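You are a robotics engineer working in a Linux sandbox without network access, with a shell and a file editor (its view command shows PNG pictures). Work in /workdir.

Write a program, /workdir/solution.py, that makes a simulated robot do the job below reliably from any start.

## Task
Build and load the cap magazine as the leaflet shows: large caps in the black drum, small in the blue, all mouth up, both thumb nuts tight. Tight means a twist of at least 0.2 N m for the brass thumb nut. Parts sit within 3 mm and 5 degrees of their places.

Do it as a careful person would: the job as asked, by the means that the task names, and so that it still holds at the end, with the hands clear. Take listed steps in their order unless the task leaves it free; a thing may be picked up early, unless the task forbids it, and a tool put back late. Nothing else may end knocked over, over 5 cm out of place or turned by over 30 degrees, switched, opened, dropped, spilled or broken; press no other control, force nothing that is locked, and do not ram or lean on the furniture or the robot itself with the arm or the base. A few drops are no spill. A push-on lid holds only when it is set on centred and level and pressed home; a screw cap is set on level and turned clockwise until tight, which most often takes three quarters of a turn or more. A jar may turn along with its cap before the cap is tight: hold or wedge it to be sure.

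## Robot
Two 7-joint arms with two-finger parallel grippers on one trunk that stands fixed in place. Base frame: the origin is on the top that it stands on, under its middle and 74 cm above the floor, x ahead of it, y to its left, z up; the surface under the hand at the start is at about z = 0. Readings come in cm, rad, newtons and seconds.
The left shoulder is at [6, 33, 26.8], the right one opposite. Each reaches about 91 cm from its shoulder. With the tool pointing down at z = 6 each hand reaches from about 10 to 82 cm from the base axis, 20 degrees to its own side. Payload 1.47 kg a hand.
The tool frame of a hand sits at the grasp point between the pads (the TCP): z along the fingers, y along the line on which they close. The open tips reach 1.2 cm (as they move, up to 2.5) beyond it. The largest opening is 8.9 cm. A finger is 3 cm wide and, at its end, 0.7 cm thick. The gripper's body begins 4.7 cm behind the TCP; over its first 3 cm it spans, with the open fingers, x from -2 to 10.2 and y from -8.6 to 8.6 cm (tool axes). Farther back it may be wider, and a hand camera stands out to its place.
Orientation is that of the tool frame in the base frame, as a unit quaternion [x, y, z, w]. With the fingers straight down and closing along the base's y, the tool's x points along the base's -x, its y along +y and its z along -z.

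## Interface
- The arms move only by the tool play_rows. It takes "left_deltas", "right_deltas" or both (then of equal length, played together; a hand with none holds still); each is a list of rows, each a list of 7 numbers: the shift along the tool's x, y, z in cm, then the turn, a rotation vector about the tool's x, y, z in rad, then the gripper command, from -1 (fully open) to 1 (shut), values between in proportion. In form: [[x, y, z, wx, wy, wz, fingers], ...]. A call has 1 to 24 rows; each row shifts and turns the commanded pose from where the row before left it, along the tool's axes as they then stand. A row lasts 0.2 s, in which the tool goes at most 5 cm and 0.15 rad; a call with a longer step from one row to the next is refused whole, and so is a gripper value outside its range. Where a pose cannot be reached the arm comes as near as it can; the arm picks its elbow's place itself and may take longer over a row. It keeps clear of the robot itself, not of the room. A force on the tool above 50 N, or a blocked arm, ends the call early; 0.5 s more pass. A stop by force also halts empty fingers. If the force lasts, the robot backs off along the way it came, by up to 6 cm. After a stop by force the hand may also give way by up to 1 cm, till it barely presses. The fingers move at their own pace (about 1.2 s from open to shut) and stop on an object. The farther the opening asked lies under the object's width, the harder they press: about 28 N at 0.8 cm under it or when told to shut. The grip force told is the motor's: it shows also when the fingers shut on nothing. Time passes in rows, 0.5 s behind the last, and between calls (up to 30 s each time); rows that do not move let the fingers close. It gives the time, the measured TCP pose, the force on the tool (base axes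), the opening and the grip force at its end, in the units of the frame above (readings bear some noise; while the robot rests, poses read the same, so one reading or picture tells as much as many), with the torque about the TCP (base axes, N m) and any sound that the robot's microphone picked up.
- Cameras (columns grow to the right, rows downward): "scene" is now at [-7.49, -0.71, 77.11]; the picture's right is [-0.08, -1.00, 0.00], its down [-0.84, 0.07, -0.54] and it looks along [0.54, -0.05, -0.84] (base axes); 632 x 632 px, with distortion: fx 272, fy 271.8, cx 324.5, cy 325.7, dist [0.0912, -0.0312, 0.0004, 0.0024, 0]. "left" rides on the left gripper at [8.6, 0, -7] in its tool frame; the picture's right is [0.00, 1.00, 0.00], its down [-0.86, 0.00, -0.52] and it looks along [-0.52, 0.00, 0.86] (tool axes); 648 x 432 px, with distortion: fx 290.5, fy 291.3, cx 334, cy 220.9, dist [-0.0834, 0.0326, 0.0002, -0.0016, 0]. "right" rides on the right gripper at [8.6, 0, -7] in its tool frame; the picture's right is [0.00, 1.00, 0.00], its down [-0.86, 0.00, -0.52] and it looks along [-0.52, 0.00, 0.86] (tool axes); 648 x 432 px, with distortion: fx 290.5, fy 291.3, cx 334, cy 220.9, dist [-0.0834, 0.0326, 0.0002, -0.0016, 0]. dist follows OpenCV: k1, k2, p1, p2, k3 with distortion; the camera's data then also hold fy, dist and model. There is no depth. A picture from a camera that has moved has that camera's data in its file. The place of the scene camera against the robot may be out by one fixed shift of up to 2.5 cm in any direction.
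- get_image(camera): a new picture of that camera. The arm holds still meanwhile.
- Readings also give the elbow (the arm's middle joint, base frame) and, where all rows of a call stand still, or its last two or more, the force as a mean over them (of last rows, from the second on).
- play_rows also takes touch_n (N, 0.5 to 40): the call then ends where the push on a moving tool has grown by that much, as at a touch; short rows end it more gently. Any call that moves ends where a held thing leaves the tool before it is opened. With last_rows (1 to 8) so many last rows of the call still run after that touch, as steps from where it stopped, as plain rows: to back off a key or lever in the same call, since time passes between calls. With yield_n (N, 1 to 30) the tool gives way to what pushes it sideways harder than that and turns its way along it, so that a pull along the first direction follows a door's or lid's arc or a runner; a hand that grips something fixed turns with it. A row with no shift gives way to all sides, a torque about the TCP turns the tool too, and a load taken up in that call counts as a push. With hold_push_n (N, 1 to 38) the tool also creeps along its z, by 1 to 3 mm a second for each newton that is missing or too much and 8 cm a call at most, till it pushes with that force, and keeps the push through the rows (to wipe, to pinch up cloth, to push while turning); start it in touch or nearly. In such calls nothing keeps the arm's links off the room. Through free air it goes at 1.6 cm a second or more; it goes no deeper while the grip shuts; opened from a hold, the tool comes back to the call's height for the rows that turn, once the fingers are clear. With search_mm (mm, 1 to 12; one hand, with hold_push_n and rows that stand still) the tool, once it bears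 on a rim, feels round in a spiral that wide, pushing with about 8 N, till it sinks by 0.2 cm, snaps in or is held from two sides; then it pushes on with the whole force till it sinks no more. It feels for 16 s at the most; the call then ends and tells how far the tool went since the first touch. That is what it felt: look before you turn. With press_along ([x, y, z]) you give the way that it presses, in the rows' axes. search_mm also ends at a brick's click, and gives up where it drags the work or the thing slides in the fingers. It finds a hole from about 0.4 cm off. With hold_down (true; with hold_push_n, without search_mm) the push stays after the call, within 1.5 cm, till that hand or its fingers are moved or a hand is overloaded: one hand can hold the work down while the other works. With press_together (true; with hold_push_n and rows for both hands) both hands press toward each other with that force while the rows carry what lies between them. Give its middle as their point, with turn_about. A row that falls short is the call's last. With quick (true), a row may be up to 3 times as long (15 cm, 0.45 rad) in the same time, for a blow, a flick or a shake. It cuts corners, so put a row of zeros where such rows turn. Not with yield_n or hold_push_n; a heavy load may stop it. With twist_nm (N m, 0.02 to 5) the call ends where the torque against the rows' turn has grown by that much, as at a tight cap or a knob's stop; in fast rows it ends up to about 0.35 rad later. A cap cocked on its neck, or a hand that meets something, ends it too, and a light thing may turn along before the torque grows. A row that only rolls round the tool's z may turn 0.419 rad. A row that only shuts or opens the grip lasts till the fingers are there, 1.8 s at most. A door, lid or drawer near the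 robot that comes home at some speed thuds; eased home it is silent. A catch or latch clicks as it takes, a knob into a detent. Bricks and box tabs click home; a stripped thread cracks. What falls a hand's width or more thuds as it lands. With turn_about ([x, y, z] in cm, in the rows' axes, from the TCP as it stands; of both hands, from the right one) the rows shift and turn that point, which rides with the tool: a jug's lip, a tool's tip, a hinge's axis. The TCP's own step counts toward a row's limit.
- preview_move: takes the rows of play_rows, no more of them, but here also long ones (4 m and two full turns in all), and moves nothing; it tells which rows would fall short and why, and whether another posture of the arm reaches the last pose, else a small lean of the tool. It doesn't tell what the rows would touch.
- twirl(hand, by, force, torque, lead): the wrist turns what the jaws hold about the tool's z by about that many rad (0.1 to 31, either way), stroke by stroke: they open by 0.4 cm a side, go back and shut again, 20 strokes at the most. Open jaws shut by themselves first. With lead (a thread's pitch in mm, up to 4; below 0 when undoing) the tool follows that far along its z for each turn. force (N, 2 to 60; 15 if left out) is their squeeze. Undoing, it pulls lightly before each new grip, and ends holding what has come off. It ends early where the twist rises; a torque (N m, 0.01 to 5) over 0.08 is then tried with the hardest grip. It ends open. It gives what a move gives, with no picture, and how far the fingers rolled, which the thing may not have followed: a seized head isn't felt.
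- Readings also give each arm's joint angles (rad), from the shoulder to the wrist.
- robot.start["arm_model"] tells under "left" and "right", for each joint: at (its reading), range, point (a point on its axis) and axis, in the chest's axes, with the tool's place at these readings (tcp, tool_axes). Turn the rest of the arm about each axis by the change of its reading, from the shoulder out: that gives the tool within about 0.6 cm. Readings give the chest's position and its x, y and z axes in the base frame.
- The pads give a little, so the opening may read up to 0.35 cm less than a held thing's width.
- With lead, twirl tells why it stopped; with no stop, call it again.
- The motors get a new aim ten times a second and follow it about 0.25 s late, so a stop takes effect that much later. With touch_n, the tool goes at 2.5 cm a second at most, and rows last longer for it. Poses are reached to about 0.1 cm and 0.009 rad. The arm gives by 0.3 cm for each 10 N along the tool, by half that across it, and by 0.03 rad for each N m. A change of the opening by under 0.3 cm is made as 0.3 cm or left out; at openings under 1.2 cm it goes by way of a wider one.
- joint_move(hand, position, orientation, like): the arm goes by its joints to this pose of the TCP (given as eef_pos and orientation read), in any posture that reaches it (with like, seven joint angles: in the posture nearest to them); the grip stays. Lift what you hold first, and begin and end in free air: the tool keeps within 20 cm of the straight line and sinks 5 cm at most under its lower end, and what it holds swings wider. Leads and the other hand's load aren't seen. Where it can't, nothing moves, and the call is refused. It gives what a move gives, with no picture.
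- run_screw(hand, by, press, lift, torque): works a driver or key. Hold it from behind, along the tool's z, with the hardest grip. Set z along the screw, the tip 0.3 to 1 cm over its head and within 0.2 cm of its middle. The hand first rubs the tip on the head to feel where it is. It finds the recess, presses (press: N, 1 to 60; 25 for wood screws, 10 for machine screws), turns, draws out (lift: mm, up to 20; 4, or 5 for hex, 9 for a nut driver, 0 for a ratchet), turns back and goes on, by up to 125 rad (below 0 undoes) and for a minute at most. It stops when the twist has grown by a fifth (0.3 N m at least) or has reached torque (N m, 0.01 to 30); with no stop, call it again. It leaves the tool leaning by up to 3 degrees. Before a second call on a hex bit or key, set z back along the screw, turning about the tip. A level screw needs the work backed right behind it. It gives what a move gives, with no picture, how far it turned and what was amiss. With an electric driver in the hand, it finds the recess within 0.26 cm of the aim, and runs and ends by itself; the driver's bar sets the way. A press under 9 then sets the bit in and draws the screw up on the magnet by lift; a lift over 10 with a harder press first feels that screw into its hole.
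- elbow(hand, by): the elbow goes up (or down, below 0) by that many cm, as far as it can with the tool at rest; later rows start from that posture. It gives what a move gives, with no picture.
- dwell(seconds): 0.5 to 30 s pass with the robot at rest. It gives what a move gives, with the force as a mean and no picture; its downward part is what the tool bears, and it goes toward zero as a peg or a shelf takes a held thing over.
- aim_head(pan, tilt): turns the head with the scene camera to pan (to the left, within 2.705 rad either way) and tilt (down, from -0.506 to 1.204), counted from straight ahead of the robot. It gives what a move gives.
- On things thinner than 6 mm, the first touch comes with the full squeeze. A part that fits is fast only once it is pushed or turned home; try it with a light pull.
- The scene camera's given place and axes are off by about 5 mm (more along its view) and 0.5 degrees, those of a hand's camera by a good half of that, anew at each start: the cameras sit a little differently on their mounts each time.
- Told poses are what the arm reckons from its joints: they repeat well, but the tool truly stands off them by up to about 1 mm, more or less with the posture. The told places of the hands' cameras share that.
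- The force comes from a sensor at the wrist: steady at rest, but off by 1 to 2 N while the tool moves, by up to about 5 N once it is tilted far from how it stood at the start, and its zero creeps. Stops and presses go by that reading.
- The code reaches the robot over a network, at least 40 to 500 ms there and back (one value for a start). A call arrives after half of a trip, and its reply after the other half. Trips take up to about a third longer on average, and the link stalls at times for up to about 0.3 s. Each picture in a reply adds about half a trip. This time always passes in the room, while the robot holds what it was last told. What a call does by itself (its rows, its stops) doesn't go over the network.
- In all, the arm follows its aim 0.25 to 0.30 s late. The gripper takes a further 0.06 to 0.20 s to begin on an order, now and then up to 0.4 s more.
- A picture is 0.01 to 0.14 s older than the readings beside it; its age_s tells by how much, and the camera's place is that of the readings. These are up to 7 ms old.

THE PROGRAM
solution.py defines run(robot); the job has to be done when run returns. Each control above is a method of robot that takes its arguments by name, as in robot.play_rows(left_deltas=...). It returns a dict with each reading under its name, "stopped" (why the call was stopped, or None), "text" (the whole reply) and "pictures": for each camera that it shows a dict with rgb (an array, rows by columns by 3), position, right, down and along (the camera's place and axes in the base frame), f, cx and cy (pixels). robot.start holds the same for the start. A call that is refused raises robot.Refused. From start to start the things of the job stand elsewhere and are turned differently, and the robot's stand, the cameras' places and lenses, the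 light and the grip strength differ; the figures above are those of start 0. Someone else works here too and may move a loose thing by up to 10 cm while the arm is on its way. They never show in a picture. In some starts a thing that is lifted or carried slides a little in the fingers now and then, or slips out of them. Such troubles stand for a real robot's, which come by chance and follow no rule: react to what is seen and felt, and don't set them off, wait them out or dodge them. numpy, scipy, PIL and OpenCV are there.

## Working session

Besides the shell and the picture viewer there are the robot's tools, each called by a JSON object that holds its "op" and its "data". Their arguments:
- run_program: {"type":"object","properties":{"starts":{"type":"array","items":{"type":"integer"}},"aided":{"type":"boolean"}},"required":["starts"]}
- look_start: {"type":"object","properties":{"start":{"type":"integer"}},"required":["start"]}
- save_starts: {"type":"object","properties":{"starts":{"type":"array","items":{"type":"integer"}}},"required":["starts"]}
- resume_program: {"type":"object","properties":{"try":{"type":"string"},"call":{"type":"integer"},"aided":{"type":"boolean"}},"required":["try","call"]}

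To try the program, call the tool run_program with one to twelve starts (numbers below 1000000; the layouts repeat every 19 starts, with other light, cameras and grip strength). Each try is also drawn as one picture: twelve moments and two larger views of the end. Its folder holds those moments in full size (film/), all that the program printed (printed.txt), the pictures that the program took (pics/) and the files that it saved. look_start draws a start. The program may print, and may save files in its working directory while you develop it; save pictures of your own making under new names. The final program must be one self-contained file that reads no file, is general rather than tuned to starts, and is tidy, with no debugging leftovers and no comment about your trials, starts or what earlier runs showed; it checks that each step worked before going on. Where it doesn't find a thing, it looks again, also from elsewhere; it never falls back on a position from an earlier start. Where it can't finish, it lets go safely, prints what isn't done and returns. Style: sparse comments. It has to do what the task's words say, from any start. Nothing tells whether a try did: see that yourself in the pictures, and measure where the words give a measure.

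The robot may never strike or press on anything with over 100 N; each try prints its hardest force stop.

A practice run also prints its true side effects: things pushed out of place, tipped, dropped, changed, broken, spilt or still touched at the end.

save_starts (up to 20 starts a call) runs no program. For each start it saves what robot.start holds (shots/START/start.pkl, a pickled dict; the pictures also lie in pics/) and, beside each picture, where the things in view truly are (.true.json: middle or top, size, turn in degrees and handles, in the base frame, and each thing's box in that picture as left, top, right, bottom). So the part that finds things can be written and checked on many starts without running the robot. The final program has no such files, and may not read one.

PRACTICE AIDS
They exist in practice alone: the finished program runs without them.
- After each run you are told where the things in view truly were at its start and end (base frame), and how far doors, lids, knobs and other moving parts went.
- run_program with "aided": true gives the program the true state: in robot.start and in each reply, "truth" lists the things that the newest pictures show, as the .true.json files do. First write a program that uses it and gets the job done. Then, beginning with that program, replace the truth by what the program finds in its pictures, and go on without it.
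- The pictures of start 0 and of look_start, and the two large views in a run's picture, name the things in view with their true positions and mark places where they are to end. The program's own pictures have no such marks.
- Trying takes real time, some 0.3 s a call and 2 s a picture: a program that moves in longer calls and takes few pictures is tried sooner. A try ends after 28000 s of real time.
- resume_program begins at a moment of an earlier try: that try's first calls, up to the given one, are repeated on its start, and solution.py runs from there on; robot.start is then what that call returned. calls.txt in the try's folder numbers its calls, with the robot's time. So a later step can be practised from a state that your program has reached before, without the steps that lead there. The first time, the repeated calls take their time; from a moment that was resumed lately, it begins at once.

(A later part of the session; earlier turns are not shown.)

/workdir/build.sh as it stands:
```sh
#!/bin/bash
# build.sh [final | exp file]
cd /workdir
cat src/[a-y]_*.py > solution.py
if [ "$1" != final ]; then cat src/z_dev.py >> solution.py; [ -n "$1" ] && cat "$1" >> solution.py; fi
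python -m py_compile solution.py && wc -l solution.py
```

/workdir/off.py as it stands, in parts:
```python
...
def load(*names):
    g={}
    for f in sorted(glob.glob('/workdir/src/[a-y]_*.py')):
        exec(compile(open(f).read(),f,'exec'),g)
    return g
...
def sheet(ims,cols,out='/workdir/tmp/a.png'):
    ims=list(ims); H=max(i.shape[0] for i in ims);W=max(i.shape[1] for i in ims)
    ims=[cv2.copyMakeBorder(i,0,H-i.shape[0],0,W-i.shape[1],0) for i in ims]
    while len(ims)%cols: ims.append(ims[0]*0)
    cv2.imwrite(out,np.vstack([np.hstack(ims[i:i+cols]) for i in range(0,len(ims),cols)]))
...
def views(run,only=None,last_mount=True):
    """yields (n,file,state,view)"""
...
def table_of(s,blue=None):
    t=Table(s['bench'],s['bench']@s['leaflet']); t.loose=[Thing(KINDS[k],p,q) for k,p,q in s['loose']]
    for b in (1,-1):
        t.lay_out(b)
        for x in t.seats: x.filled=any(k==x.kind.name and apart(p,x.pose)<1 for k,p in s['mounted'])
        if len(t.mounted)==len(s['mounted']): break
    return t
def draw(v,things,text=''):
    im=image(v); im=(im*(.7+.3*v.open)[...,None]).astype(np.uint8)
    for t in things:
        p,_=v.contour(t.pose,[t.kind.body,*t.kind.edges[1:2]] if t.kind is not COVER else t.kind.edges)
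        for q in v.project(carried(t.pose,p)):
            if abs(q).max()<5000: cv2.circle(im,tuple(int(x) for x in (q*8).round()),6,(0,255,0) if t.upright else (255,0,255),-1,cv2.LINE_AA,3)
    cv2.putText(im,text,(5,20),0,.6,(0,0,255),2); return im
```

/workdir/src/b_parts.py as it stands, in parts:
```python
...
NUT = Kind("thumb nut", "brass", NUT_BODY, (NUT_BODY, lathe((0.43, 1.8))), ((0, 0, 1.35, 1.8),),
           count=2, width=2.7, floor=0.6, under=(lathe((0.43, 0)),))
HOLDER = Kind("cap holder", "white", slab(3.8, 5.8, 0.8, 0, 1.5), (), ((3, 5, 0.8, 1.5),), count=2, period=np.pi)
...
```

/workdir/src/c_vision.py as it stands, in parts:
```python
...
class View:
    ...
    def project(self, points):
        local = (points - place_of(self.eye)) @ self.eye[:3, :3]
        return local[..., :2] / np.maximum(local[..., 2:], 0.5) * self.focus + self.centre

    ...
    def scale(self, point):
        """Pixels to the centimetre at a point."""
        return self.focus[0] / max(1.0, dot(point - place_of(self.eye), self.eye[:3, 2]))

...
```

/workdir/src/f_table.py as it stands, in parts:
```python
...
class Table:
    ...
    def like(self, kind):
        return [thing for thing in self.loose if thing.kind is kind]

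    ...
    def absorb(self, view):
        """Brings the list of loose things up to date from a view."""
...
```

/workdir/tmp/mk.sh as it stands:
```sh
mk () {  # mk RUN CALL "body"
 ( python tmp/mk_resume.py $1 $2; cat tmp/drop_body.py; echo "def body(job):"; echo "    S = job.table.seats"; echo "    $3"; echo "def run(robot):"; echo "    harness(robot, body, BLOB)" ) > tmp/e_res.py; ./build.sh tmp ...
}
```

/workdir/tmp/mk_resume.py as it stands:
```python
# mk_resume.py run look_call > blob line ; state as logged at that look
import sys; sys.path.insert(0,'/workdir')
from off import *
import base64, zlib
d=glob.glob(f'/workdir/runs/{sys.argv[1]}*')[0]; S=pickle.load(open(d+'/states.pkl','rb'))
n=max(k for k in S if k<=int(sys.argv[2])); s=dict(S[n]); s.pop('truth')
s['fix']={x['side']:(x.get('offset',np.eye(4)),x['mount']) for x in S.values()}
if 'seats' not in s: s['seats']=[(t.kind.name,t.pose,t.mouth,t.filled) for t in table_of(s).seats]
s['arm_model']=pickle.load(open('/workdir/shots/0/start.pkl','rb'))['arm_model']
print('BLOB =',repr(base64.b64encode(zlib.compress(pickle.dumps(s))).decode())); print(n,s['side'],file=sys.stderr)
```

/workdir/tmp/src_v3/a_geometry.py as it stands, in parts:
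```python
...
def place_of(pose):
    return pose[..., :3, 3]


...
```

```bash
cd /workdir; awk '/^0 OK/{f=1;next} /^1 FAIL/{print;exit} f' tmp/mock_nut.txt | cut -c1-400 | head -60; grep -B6 -A2 "^COLLISION" tmp/mock_nut.txt | cut -c1-160; python - <<'E'
import sys; sys.path.insert(0,'/workdir')
from off import *
ims=[]
for n,f,s,v in views('021'):
    if s.get('load') or not (12<n<60): continue
    c=np.array([31.5,-7,5.4])
    if np.linalg.norm(place_of(s['pose'])[:2]-c[:2])>9: continue
    tb=table_of(s); tb.loose=tb.like(HOLDER); tb.absorb(v)
    uv=v.project(c); h=int(5.5*v.scale(c)); M=np.array([[120/h,0,120-uv[0]*120/h],[0,120/h,120-uv[1]*120/h]])
    a=cv2.warpAffine(draw(v,tb.like(NUT)),M,(240,240)); cv2.putText(a,str(n),(3,15),0,.5,(255,255,255))
    g=lambda x:cv2.warpAffine(cv2.cvtColor((x*255).astype(np.uint8),cv2.COLOR_GRAY2BGR),M,(240,240))
    ims.append(np.vstack([a,g(v.tints['metal']),g(v.tints['brass'])]))
sheet(ims[:7],7)
E
```

```text
t=330 take cover [ 44.6  -17.6    1.55] right cost 0.3 tilt 0 
t=348 take thumb nut [ 16.4 -11.    0.9] right cost 1.1 tilt 0 
   DROP thumb nut [ 30.7  -32.55   1.35]
   trouble: the held thing left the tool
t=366 take thumb nut [ 13.46 -22.84   0.9 ] right cost 10.2 tilt 32 RESCUE 2.7
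   DROP thumb nut [ 12.59 -22.16   1.35]
COLLISION -0.59 right at [ 14.1  -21.74   5.85]
   trouble: the held thing left the tool
t=388 take thumb nut [ 12.59 -22.16   1.35] right cost 13.9 tilt 32 RESCUE 2.7
   DROP thumb nut [ 21.4  -13.95   0.9 ]
   trouble: the held thing left the tool
   trouble: joint_move was refused: no way
t=408 take thumb nut [ 21.4  -13.95   0.9 ] right cost 14.5 tilt 32 RESCUE 2.7
t=435 take thumb nut [41.2   3.87  1.35] right cost 1.0 tilt 62 RESCUE 2.7
   DROP thumb nut [40.39  5.11  0.9 ]
   trouble: the held thing left the tool
t=451 take thumb nut [40.39  5.11  0.9 ] right cost 10.0 tilt 32 RESCUE 2.7
   DROP thumb nut [41.22  2.17  1.35]
   trouble: the held thing left the tool
   trouble: joint_move was refused: no way
t=480 take thumb nut [41.22  2.17  1.35] left cost 1.3 tilt 62 RESCUE 2.7
t=502 take thumb nut [ 47.03 -17.18   0.9 ] left cost 0.0 tilt 0 
   DROP thumb nut [ 44.96 -17.35   0.9 ]
   trouble: the held thing left the tool
t=516 take thumb nut [ 44.96 -17.35   0.9 ] left cost 0.0 tilt 0 
   trouble: the fingers did not close well on a thumb nut
   DROP thumb nut [ 31.12 -32.26   1.35]
COLLISION -0.49 left at [ 30.72 -32.42   6.22]
   trouble: the held thing left the tool
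   trouble: the thumb nut is not where it was
   trouble: the fingers did not close well on a thumb nut
   trouble: the thumb nut is not where it was
   trouble: joint_move was refused: no way
   trouble: there is no free way
   trouble: there is no place to look from
   trouble: there is no free way
1 FAIL ['thumb nut'] t=816 think=77 calls=431 takes=24 rescues=6 maxcost=14.5 {'the fingers did not close well on a thumb nut': 2, 'the thumb nut is not where it was': 2, 'there is no free way': 2, 'there is no place to look from': 1} ['COLLISION -0.59 right at [ 14.1  -21.74   5.85]', 'COLLISION -0.49 left at [ 30.72 -32.42   6.22]'] drops 7
t=330 take cover [ 44.6  -17.6    1.55] right cost 0.3 tilt 0 
t=348 take thumb nut [ 16.4 -11.    0.9] right cost 1.1 tilt 0 
   DROP thumb nut [ 30.7  -32.55   1.35]
   trouble: the held thing left the tool
t=366 take thumb nut [ 13.46 -22.84   0.9 ] right cost 10.2 tilt 32 RESCUE 2.7
   DROP thumb nut [ 12.59 -22.16   1.35]
COLLISION -0.59 right at [ 14.1  -21.74   5.85]
   trouble: the held thing left the tool
t=388 take thumb nut [ 12.59 -22.16   1.35] right cost 13.9 tilt 32 RESCUE 2.7
--
t=502 take thumb nut [ 47.03 -17.18   0.9 ] left cost 0.0 tilt 0 
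   DROP thumb nut [ 44.96 -17.35   0.9 ]
   trouble: the held thing left the tool
t=516 take thumb nut [ 44.96 -17.35   0.9 ] left cost 0.0 tilt 0 
   trouble: the fingers did not close well on a thumb nut
   DROP thumb nut [ 31.12 -32.26   1.35]
COLLISION -0.49 left at [ 30.72 -32.42   6.22]
   trouble: the held thing left the tool
   trouble: the thumb nut is not where it was
--
t=422 take thumb nut [ 52.04 -15.04   0.9 ] left cost 0.0 tilt 0 
t=578 take thumb nut [ 18.23 -14.69   1.35] right cost 11.9 tilt 11 RESCUE 2.7
   DROP thumb nut [ 16.77 -16.44   0.9 ]
   trouble: the held thing left the tool
t=596 take thumb nut [ 16.77 -16.44   0.9 ] right cost 10.0 tilt 32 RESCUE 2.7
   DROP thumb nut [ 51.1  -14.12   0.9 ]
COLLISION -0.65 right at [ 52.61 -14.12   3.27]
t=621 take thumb nut [ 51.1  -14.12   0.9 ] right cost 0.0 tilt 0 
   DROP thumb nut [26.62 -6.53  0.9 ]
--
t=544 take thumb nut [24.53  9.95  1.35] left cost 11.6 tilt 0 RESCUE 2.7
t=568 take thumb nut [48.83  5.05  1.35] left cost 1.2 tilt 62 RESCUE 2.7
   DROP thumb nut [51.    2.58  0.9 ]
   trouble: the held thing left the tool
t=584 take thumb nut [51.    2.58  0.9 ] left cost 0.0 tilt 0 
   DROP thumb nut [51.64  2.92  1.35]
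COLLISION -0.67 left at [51.    2.58  7.29]
   trouble: the held thing left the tool
t=598 take thumb nut [51.64  2.92  1.35] left cost 11.7 tilt 11 RESCUE 2.7
```

View /workdir/tmp/a.png

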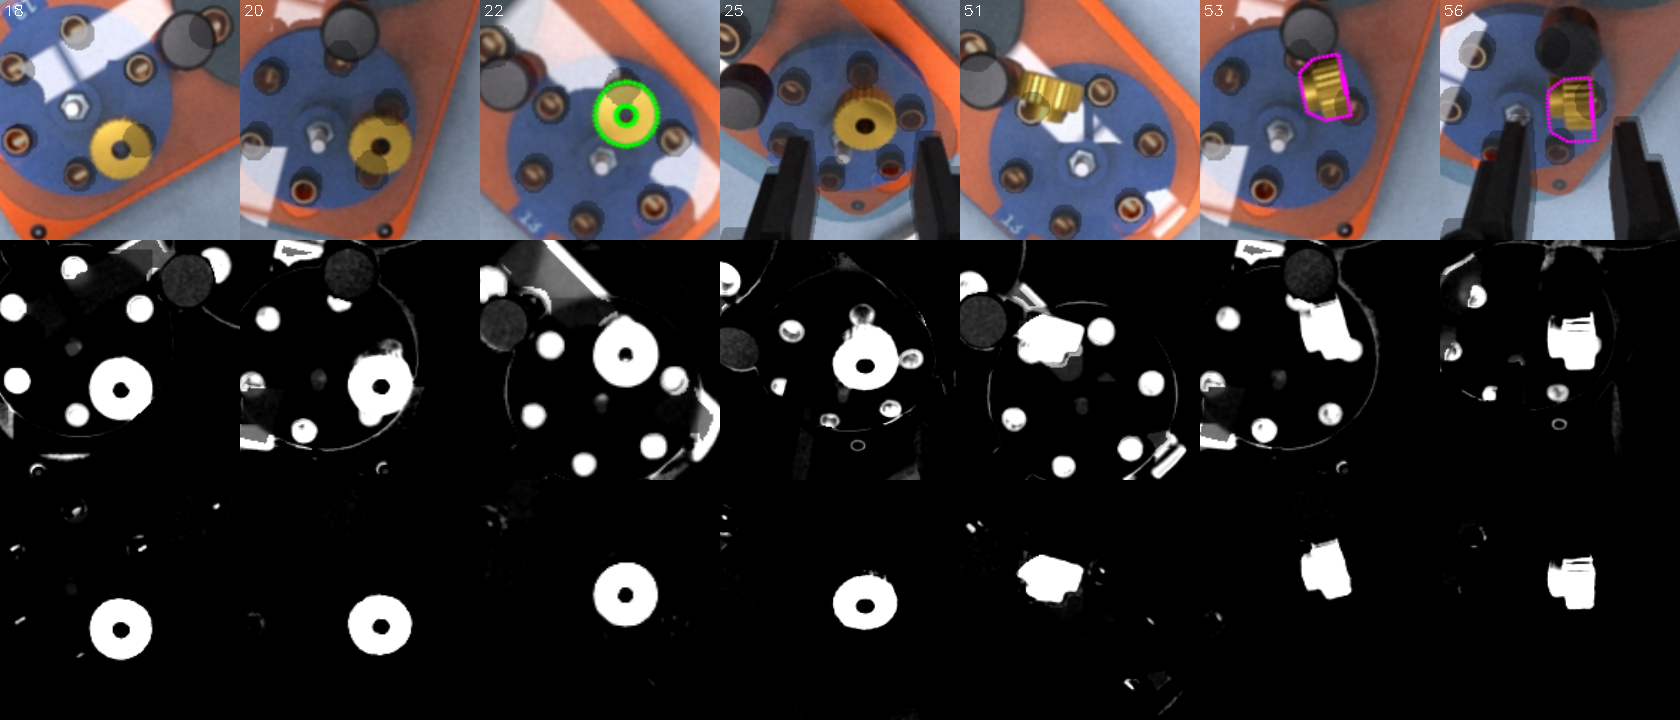

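```bash
cd /workdir && ls && wc -l src/*.py && cat build.sh && cat tmp/mk.sh && ls runs | tail -8
```

```text
__pycache__
build.sh
exp_head.py
geo1.py
geo2.py
geo3.py
geo4.py
kin0.py
lg.sh
mont.py
off.py
pics
runs
shots
solution.py
src
start0
sub.py
tmp
vis0.py
   91 src/a_geometry.py
  112 src/b_parts.py
  163 src/c_vision.py
  247 src/d_finding.py
  278 src/e_arm.py
  174 src/f_table.py
  148 src/g_moves.py
  140 src/h_survey.py
  258 src/i_handle.py
  178 src/j_job.py
  113 src/z_dev.py
 1902 total
#!/bin/bash
# build.sh [final | exp file]
cd /workdir
cat src/[a-y]_*.py > solution.py
if [ "$1" != final ]; then cat src/z_dev.py >> solution.py; [ -n "$1" ] && cat "$1" >> solution.py; fi
python -m py_compile solution.py && wc -l solution.py
mk () {  # mk RUN CALL "body"
 ( python tmp/mk_resume.py $1 $2; cat tmp/drop_body.py; echo "def body(job):"; echo "    S = job.table.seats"; echo "    $3"; echo "def run(robot):"; echo "    harness(robot, body, BLOB)" ) > tmp/e_res.py; ./build.sh tmp/e_res.py
}
015_start12
016_start15
017_start13
018_start7
019_start7
020_start50
020_start53
021_start53
```

```bash
cd /workdir && cat src/a_geometry.py src/b_parts.py src/c_vision.py
```

```text
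"""Builds and loads the cap magazine: drums, caps, cover, thumb nuts. Lengths in cm, angles in rad."""
import itertools
from dataclasses import dataclass
from functools import cached_property

import cv2
import numpy as np
from scipy.optimize import least_squares
from scipy.spatial.transform import Rotation

UP = np.array([0.0, 0.0, 1.0])


def unit(v):
    return v / (np.linalg.norm(v, axis=-1, keepdims=True) + 1e-12)


def dot(a, b):
    return (a * b).sum(-1)


def cross(a, b):
    return a[..., [1, 2, 0]] * b[..., [2, 0, 1]] - a[..., [2, 0, 1]] * b[..., [1, 2, 0]]


def wrap(angle, period=2 * np.pi):
    return (angle + period / 2) % period - period / 2


def ramp(value, low, high):
    return np.clip((value - low) / (high - low), 0, 1)


def frame(at=(0, 0, 0), turn=(0, 0, 0)):
    """Poses (4 x 4) from places and rotation vectors."""
    at, turn = np.broadcast_arrays(np.asarray(at, float), np.asarray(turn, float))
    pose = np.zeros(at.shape[:-1] + (4, 4))
    pose[..., :3, :3] = Rotation.from_rotvec(turn.reshape(-1, 3).copy()).as_matrix().reshape(at.shape + (3,))
    pose[..., :3, 3] = at
    pose[..., 3, 3] = 1
    return pose


def yawed(angle):
    return frame(turn=np.multiply.outer(angle, UP))


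def pitched(angle):
    return frame(turn=np.multiply.outer(angle, (0, 1, 0)))


def raised(pose, height):
    return frame(np.multiply.outer(height, UP)) @ pose


def place_of(pose):
    return pose[..., :3, 3]


def turn_of(pose):
    return Rotation.from_matrix(pose[..., :3, :3]).as_rotvec()


def yaw_of(pose):
    return np.arctan2(-pose[..., 0, 1], pose[..., 1, 1])


def apart(a, b):
    """Distance over the table between two poses."""
    return np.linalg.norm((place_of(a) - place_of(b))[..., :2], axis=-1)


def carried(pose, points):
    return np.asarray(points, float) @ np.swapaxes(pose[..., :3, :3], -1, -2) + pose[..., None, :3, 3]


def box(xs, ys, zs):
    return np.array(list(itertools.product(xs, ys, zs)), float)


def lathe(*profile, at=(0, 0), sides=36):
    """Points of a round body from its (radius, height) pairs."""
    a = np.arange(sides) * 2 * np.pi / sides
    return np.vstack([np.c_[at[0] + r * np.cos(a), at[1] + r * np.sin(a), np.full(sides, z)] for r, z in profile])


def slab(half_x, half_y, corner, *heights):
    """Points of a plate with round corners."""
    centres = itertools.product((corner - half_x, half_x - corner), (corner - half_y, half_y - corner))
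    return np.vstack([lathe(*[(corner, z) for z in heights], at=at) for at in centres])


# The things of the job. Each has its origin in the middle of its foot.

@dataclass(frozen=True, eq=False)
class Kind:
    name: str
    tint: str
    body: np.ndarray        # the convex piece that shows in that tint
    edges: tuple            # convex outlines for a fine fit
    solids: tuple           # prisms to keep clear of: half x, half y, corner radius, top
    count: int = 1
    period: float = 0.0     # turn after which it looks the same, 0 if round
    width: float = 0.0      # where it is gripped
    floor: float = 0.0      # height of the finger tips over its foot
    clear: float = 0.55     # least score of a fine fit
    under: tuple = ()       # inner outlines that show from below

    @property
    def height(self):
        return max(solid[3] for solid in self.solids)

    @cached_property
    def radius(self):
        return np.linalg.norm(self.body[:, :2], axis=1).max()

    @cached_property
    def shell(self):
        """Points over its foot and around its rim."""
        if not self.period:
            return self.body[::3]
        half_x, half_y, corner, top = self.solids[0]
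        grid = box(np.arange(-12, 12.1, 1.5), np.arange(-12, 12.1, 1.5), (0,))
        inside = np.linalg.norm(np.maximum(abs(grid[:, :2]) - (half_x, half_y), 0), axis=1) < corner
        rim = np.unique(slab(half_x + corner, half_y + corner, corner, 0, top).round(3), axis=0)
        return np.vstack([grid[inside], rim[::3]])


BASE_TOP, DISC_TOP, POST_TOP, STUD_TOP = 1.4, 1.4, 4.1, 5.6
POST_OFFSET, POCKET_RING, NUT_FOOT, NUT_RUN = 5.6, 3.6, 4.6, 0.85
POCKETS = yawed(np.radians([90, 30, 150, -30, -150, -90])) @ frame((POCKET_RING, 0, 0))
SCREWS = box((-5.2, 5.2), (-11.6, 11.6), (BASE_TOP,))
LABELS = box((-5.6, 5.6), (-POST_OFFSET, POST_OFFSET), (BASE_TOP,))


def cap(name, radius, height, floor):
    dome = [(radius * np.sin(a), radius * (1 - np.cos(a))) for a in (0.4, 0.8, 1.2, np.pi / 2)]
    body = lathe(*dome, (radius, height))
    return Kind(name, "copper", body, (body, lathe((0.78 * radius, height))), ((0, 0, radius, height),),
                count=6, width=2 * radius, floor=floor)


def drum(name, tint, pocket):
    body = lathe((4.9, 0), (4.9, DISC_TOP), sides=60)
    pockets = [lathe((pocket, DISC_TOP), at=at[:2]) for at in place_of(POCKETS)]
    return Kind(name, tint, body, (body, *pockets), ((0, 0, 4.9, DISC_TOP), (0, 0, 1.3, 2.6)),
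                period=np.pi / 3, width=2.6, floor=1.5)


LARGE_CAP = cap("large cap", 0.8, 2.0, 0.8)
SMALL_CAP = cap("small cap", 0.65, 1.6, 0.65)
BLACK_DRUM = drum("black drum", "dark", 0.9)
BLUE_DRUM = drum("blue drum", "blue", 0.75)
KNOB = lathe((0.7, 0.5), (1.16, 1.5), (1.16, 2.95))
PANE = (slab(5.2, 11, 4, 0.4), *[lathe((1.05, 0.4), at=(0, y)) for y in (-9.15, 9.15)])
COVER = Kind("cover", "dark", KNOB, (*PANE, KNOB), ((1.2, 7, 4, 0.45), (0, 0, 1.2, 3.1)),
             period=np.pi, width=2.4, floor=1.2, clear=0.38)
NUT_BODY = lathe((0.9, 0), (1.35, 0.7), (1.35, 1.8))
NUT = Kind("thumb nut", "brass", NUT_BODY, (NUT_BODY, lathe((0.43, 1.8))), ((0, 0, 1.35, 1.8),),
           count=2, width=2.7, floor=0.6, under=(lathe((0.43, 0)),))
HOLDER = Kind("cap holder", "white", slab(3.8, 5.8, 0.8, 0, 1.5), (), ((3, 5, 0.8, 1.5),), count=2, period=np.pi)
BASE = Kind("base", "copper", slab(6.4, 12.8, 1.2, 0, BASE_TOP), (), ((5.2, 11.6, 1.2, BASE_TOP),), period=np.pi)
POST = lathe((0.85, BASE_TOP), (0.85, POST_TOP), (0.45, STUD_TOP))
SCREW = lathe((0.47, 0.03))
LEAFLET_LEAN, LEAFLET_DEPTH, LEAFLET_TOP = 13.4, 19.3, 26.5
LEAFLET = np.vstack([box((x,), np.linspace(-21, 21, 8), (z,)) for x, z in (
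    *np.outer(np.linspace(0, 1, 7), (LEAFLET_LEAN, LEAFLET_TOP)), (LEAFLET_DEPTH, 0))])
METALS = ("copper", "brass")
DRUMS = (BLACK_DRUM, BLUE_DRUM)
CAPS = (LARGE_CAP, SMALL_CAP)
POCKET_FLOORS = (1.7, 1.9)
LOOSE = (*DRUMS, COVER, HOLDER, NUT, *CAPS)


@dataclass(eq=False)
class Thing:
    kind: Kind
    pose: np.ndarray
    quality: float = 1.0
    disturbed: bool = True      # it may have been dropped or set down, and so may lean

    @property
    def middle(self):
        return carried(self.pose, [(0, 0, self.kind.height / 2)])[0]

    @property
    def bottom(self):
        return carried(self.pose, self.kind.shell)[:, 2].min()

    @property
    def upright(self):
        return self.pose[2, 2] > 0.999

    @property
    def on_table(self):
        return self.bottom < 0.2 and (self.upright or not self.kind.period)


@dataclass(eq=False)
class Seat(Thing):
    """A part's place in the magazine."""
    mouth: float = STUD_TOP     # height at which the part's foot meets its guide
    filled: bool = False

# Seeing.

def slides(reach, turn=0.0):
    """Ways in which a fit may shift and turn a thing that rests on a level surface."""
    return np.diag([reach, reach, 0, 0, 0, float(turn)])[[0, 1, 5] if turn else [0, 1]]


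class View:
    """A picture, freed of its distortion, with the pose of its camera."""

    def __init__(self, picture):
        self.focus = np.array([picture["f"], picture["fy"]], float)
        self.centre = np.array([picture["cx"], picture["cy"]], float)
        lens = np.diag([*self.focus, 1.0])
        lens[:2, 2] = self.centre
        self.size = picture["rgb"].shape[:2]
        maps = cv2.initUndistortRectifyMap(lens, np.array(picture["dist"], float), None, lens,
                                           self.size[::-1], cv2.CV_32FC1)
        rgb = cv2.remap(picture["rgb"], *maps, cv2.INTER_CUBIC, borderMode=cv2.BORDER_REPLICATE)
        self.colour = np.log(cv2.GaussianBlur(rgb.astype(np.float32), (0, 0), 0.6) + 8)
        axes = np.array([picture["right"], picture["down"], picture["along"]], float).T
        self.eye = self.told = frame(picture["position"], Rotation.from_matrix(axes).as_rotvec())
        self.open = np.zeros(self.size, np.float32)
        self.open[2:-2, 2:-2] = 1
        self.tints = self.redness = self.light = self.warmth = None

    def correct(self, offset, mount):
        self.eye = offset @ self.told @ mount

    def project(self, points):
        local = (points - place_of(self.eye)) @ self.eye[:3, :3]
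        return local[..., :2] / np.maximum(local[..., 2:], 0.5) * self.focus + self.centre

    def ground(self, pixels, height=0.0):
        """Where the rays through these pixels meet a level plane."""
        flat = (np.asarray(pixels, float) - self.centre) / self.focus
        rays = np.concatenate([flat, np.ones_like(flat[..., :1])], -1) @ self.eye[:3, :3].T
        return place_of(self.eye) + rays * (height - self.eye[2, 3]) / np.minimum(rays[..., 2:], -1e-3)

    def scale(self, point):
        """Pixels to the centimetre at a point."""
        return self.focus[0] / max(1.0, dot(point - place_of(self.eye), self.eye[:3, 2]))

    def sample(self, image, pixels):
        pixels = np.clip(pixels, -9, 9999).astype(np.float32)
        flat = pixels.reshape(-1, pixels.shape[-2], 2)
        return cv2.remap(image, flat, None, cv2.INTER_LINEAR).reshape(pixels.shape[:-1] + image.shape[2:])

    def shadow(self, cloud, grow=0):
        """The pixels that a convex cloud of points covers."""
        mask = np.zeros(self.size, np.uint8)
        cloud = cloud[(cloud - place_of(self.eye)) @ self.eye[:3, 2] > 0.5]
        if len(cloud) > 2:
            hull = cv2.convexHull(self.project(cloud).round().astype(np.int32))
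            cv2.fillConvexPoly(mask, hull, 1)
            if grow:
                cv2.polylines(mask, [hull], True, 1, 2 * grow)
        return mask > 0

    def hide(self, clouds, grow=2):
        for cloud in clouds:
            self.open[self.shadow(cloud, grow)] = 0

    def grade(self):
        """Rates each pixel for each tint, with the table's colour as the reference."""
        warmth = self.colour[..., 0] - self.colour[..., 2]
        grid = np.mgrid[0:self.size[0]:4, 0:self.size[1]:4]
        spots = self.ground(np.stack(grid[::-1], -1))
        near = (spots[..., 0] > -5) & (spots[..., 0] < 85) & (abs(spots[..., 1]) < 50) & (self.open[::4, ::4] > 0)
        plain = (warmth[::4, ::4] < 0.05) & (self.colour[::4, ::4, 0] > np.log(65))
        chosen = near & plain if (near & plain).sum() > 200 else np.ones_like(near)
        bluer = chosen & (warmth[::4, ::4] <= np.percentile(warmth[::4, ::4][chosen], 70))
        red, green, blue = np.moveaxis(self.colour - np.median(self.colour[::4, ::4][bluer], axis=0), -1, 0)
        warm = red - blue
        glare = cv2.dilate((warm > 0.45).astype(np.uint8), np.ones((7, 7))) * np.maximum(red - 0.1, 0)
        metal = ramp(warm + glare, 0.11, 0.56)
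        yellow = ramp(green - blue - 0.6 * warm, -0.03, 0.03)
        self.redness, self.light, self.warmth = red - green, red, warm
        self.tints = {
            "metal": metal,
            "copper": metal * (1 - yellow),
            "brass": metal * yellow,
            "hollow": ramp(self.redness, 0.7, 1.1),
            "blue": ramp(-warm, 0.2, 0.5),
            "dark": ramp(2 * warm - blue, 0.55, 0.95) * (1 - ramp(warm, 0.3, 0.45)),
            "white": ramp(red + warm, 0.2, 0.5) * (1 - ramp(warm, 0.35, 0.5)),
            "table": (1 - ramp(abs(warm), 0.08, 0.2)) * (1 - ramp(abs(green), 0.5, 0.8)),
        }

    def discount(self, orange):
        """Keeps as metal only what is not dark and, in the pixels where the base shows, paler than the base."""
        around = cv2.morphologyEx(cv2.medianBlur(self.redness, 5), cv2.MORPH_CLOSE, np.ones((41, 41)))
        keep = np.where(orange, ramp(np.minimum(around, 0.95) - self.redness, 0.08, 0.28), 1).astype(np.float32)
        keep *= ramp(self.light, -0.9, -0.55)
        for tint in ("metal", *METALS):
            self.tints[tint] = self.tints[tint] * keep
        self.tints["hollow"] = self.tints["hollow"] * ~orange

    def contour(self, pose, outlines):
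        """Points along the outlines as this view sees them, and their outward normals in the picture."""
        points, normals = [], []
        for cloud in outlines:
            pixels = self.project(carried(pose, cloud))
            ring = cv2.convexHull(pixels.astype(np.float32), returnPoints=False)[:, 0]
            ring = np.append(ring, ring[0])
            sides = np.diff(pixels[ring], axis=0)
            run = np.r_[0, np.cumsum(np.linalg.norm(sides, axis=1) + 1e-9)]
            at = np.linspace(0, run[-1], int(np.clip(4 * np.sqrt(run[-1]), 20, 120)), endpoint=False)
            points.append(np.stack([np.interp(at, run, axis) for axis in cloud[ring].T], -1))
            normals.append(unit(sides[np.searchsorted(run, at, "right") - 1])[:, ::-1] * (1, -1))
        return np.vstack(points), np.vstack(normals)

    def rate(self, poses, points, normals, image, gap):
        """How well poses put a contour on edges (0 to 1), and how much of it is in sight."""
        pixels = self.project(carried(poses, points))
        inner, outer = pixels - gap * normals, pixels + gap * normals
        seen = self.sample(self.open, inner) * self.sample(self.open, outer)
        step = self.sample(image, inner) - self.sample(image, outer)
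        if image.ndim == 3:
            step = np.linalg.norm(step, axis=-1)
            step = step / (step + 0.15)
        return (step * seen).sum(-1) / (seen.sum(-1) + 0.03 * len(points)), seen.mean(-1)

    def fit(self, pose, outlines, ways, image=None, gap=1.0):
        return fit_all({self: self.colour if image is None else image}, pose, outlines, ways, gap)

    def blobs(self, mask):
        """The outlines of a mask's patches, largest first."""
        found, _ = cv2.findContours((mask * self.open > 0.5).astype(np.uint8), cv2.RETR_EXTERNAL,
                                    cv2.CHAIN_APPROX_NONE)
        return sorted((c[:, 0] for c in found if len(c) > 8), key=cv2.contourArea, reverse=True)

    def footprint(self, blob, height):
        """Pose (long side along y) and side lengths of the rectangle around a patch."""
        corners = cv2.boxPoints(cv2.minAreaRect(self.ground(blob, height)[:, :2].astype(np.float32)))
        short, long = sorted((corners[1] - corners[0], corners[2] - corners[1]), key=np.linalg.norm)
        pose = frame((*corners.mean(0), 0), np.arctan2(-long[0], long[1]) * UP)
        return pose, np.linalg.norm(short), np.linalg.norm(long)



def rate_all(images, pose, poses, outlines, gap):
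    """The mean score and share in sight of poses near a given one, over several views with an image each."""
    return np.mean([view.rate(poses, *view.contour(pose, outlines), image, gap) for view, image in images.items()], 0)


def fit_all(images, pose, outlines, ways, gap=1.0):
    """Moves a shape along the ways given (base axes, about its middle) till it lies on the edges."""
    grid = np.array(list(itertools.product((0, -0.5, 0.5, -1, 1), repeat=len(ways))))
    middle = outlines[0].mean(0)
    size = np.linalg.norm(outlines[0] - middle, axis=1).max()
    while True:
        pivot = carried(pose, [middle])[0]
        reach = (np.linalg.norm(ways[:, :3], axis=1) + size * np.linalg.norm(ways[:, 3:], axis=1)).max()
        stride = 0.5 * reach * max(view.scale(pivot) for view in images)
        steps = grid @ ways
        poses = frame(pivot + steps[:, :3], steps[:, 3:]) @ frame(-pivot) @ pose
        scores, seen = rate_all(images, pose, poses, outlines, max(gap, 0.7 * stride))
        best = scores.argmax()
        pose, ways = poses[best], ways * 0.5
        if stride < 0.3:
            return pose, float(scores[best]), float(seen[best])
```

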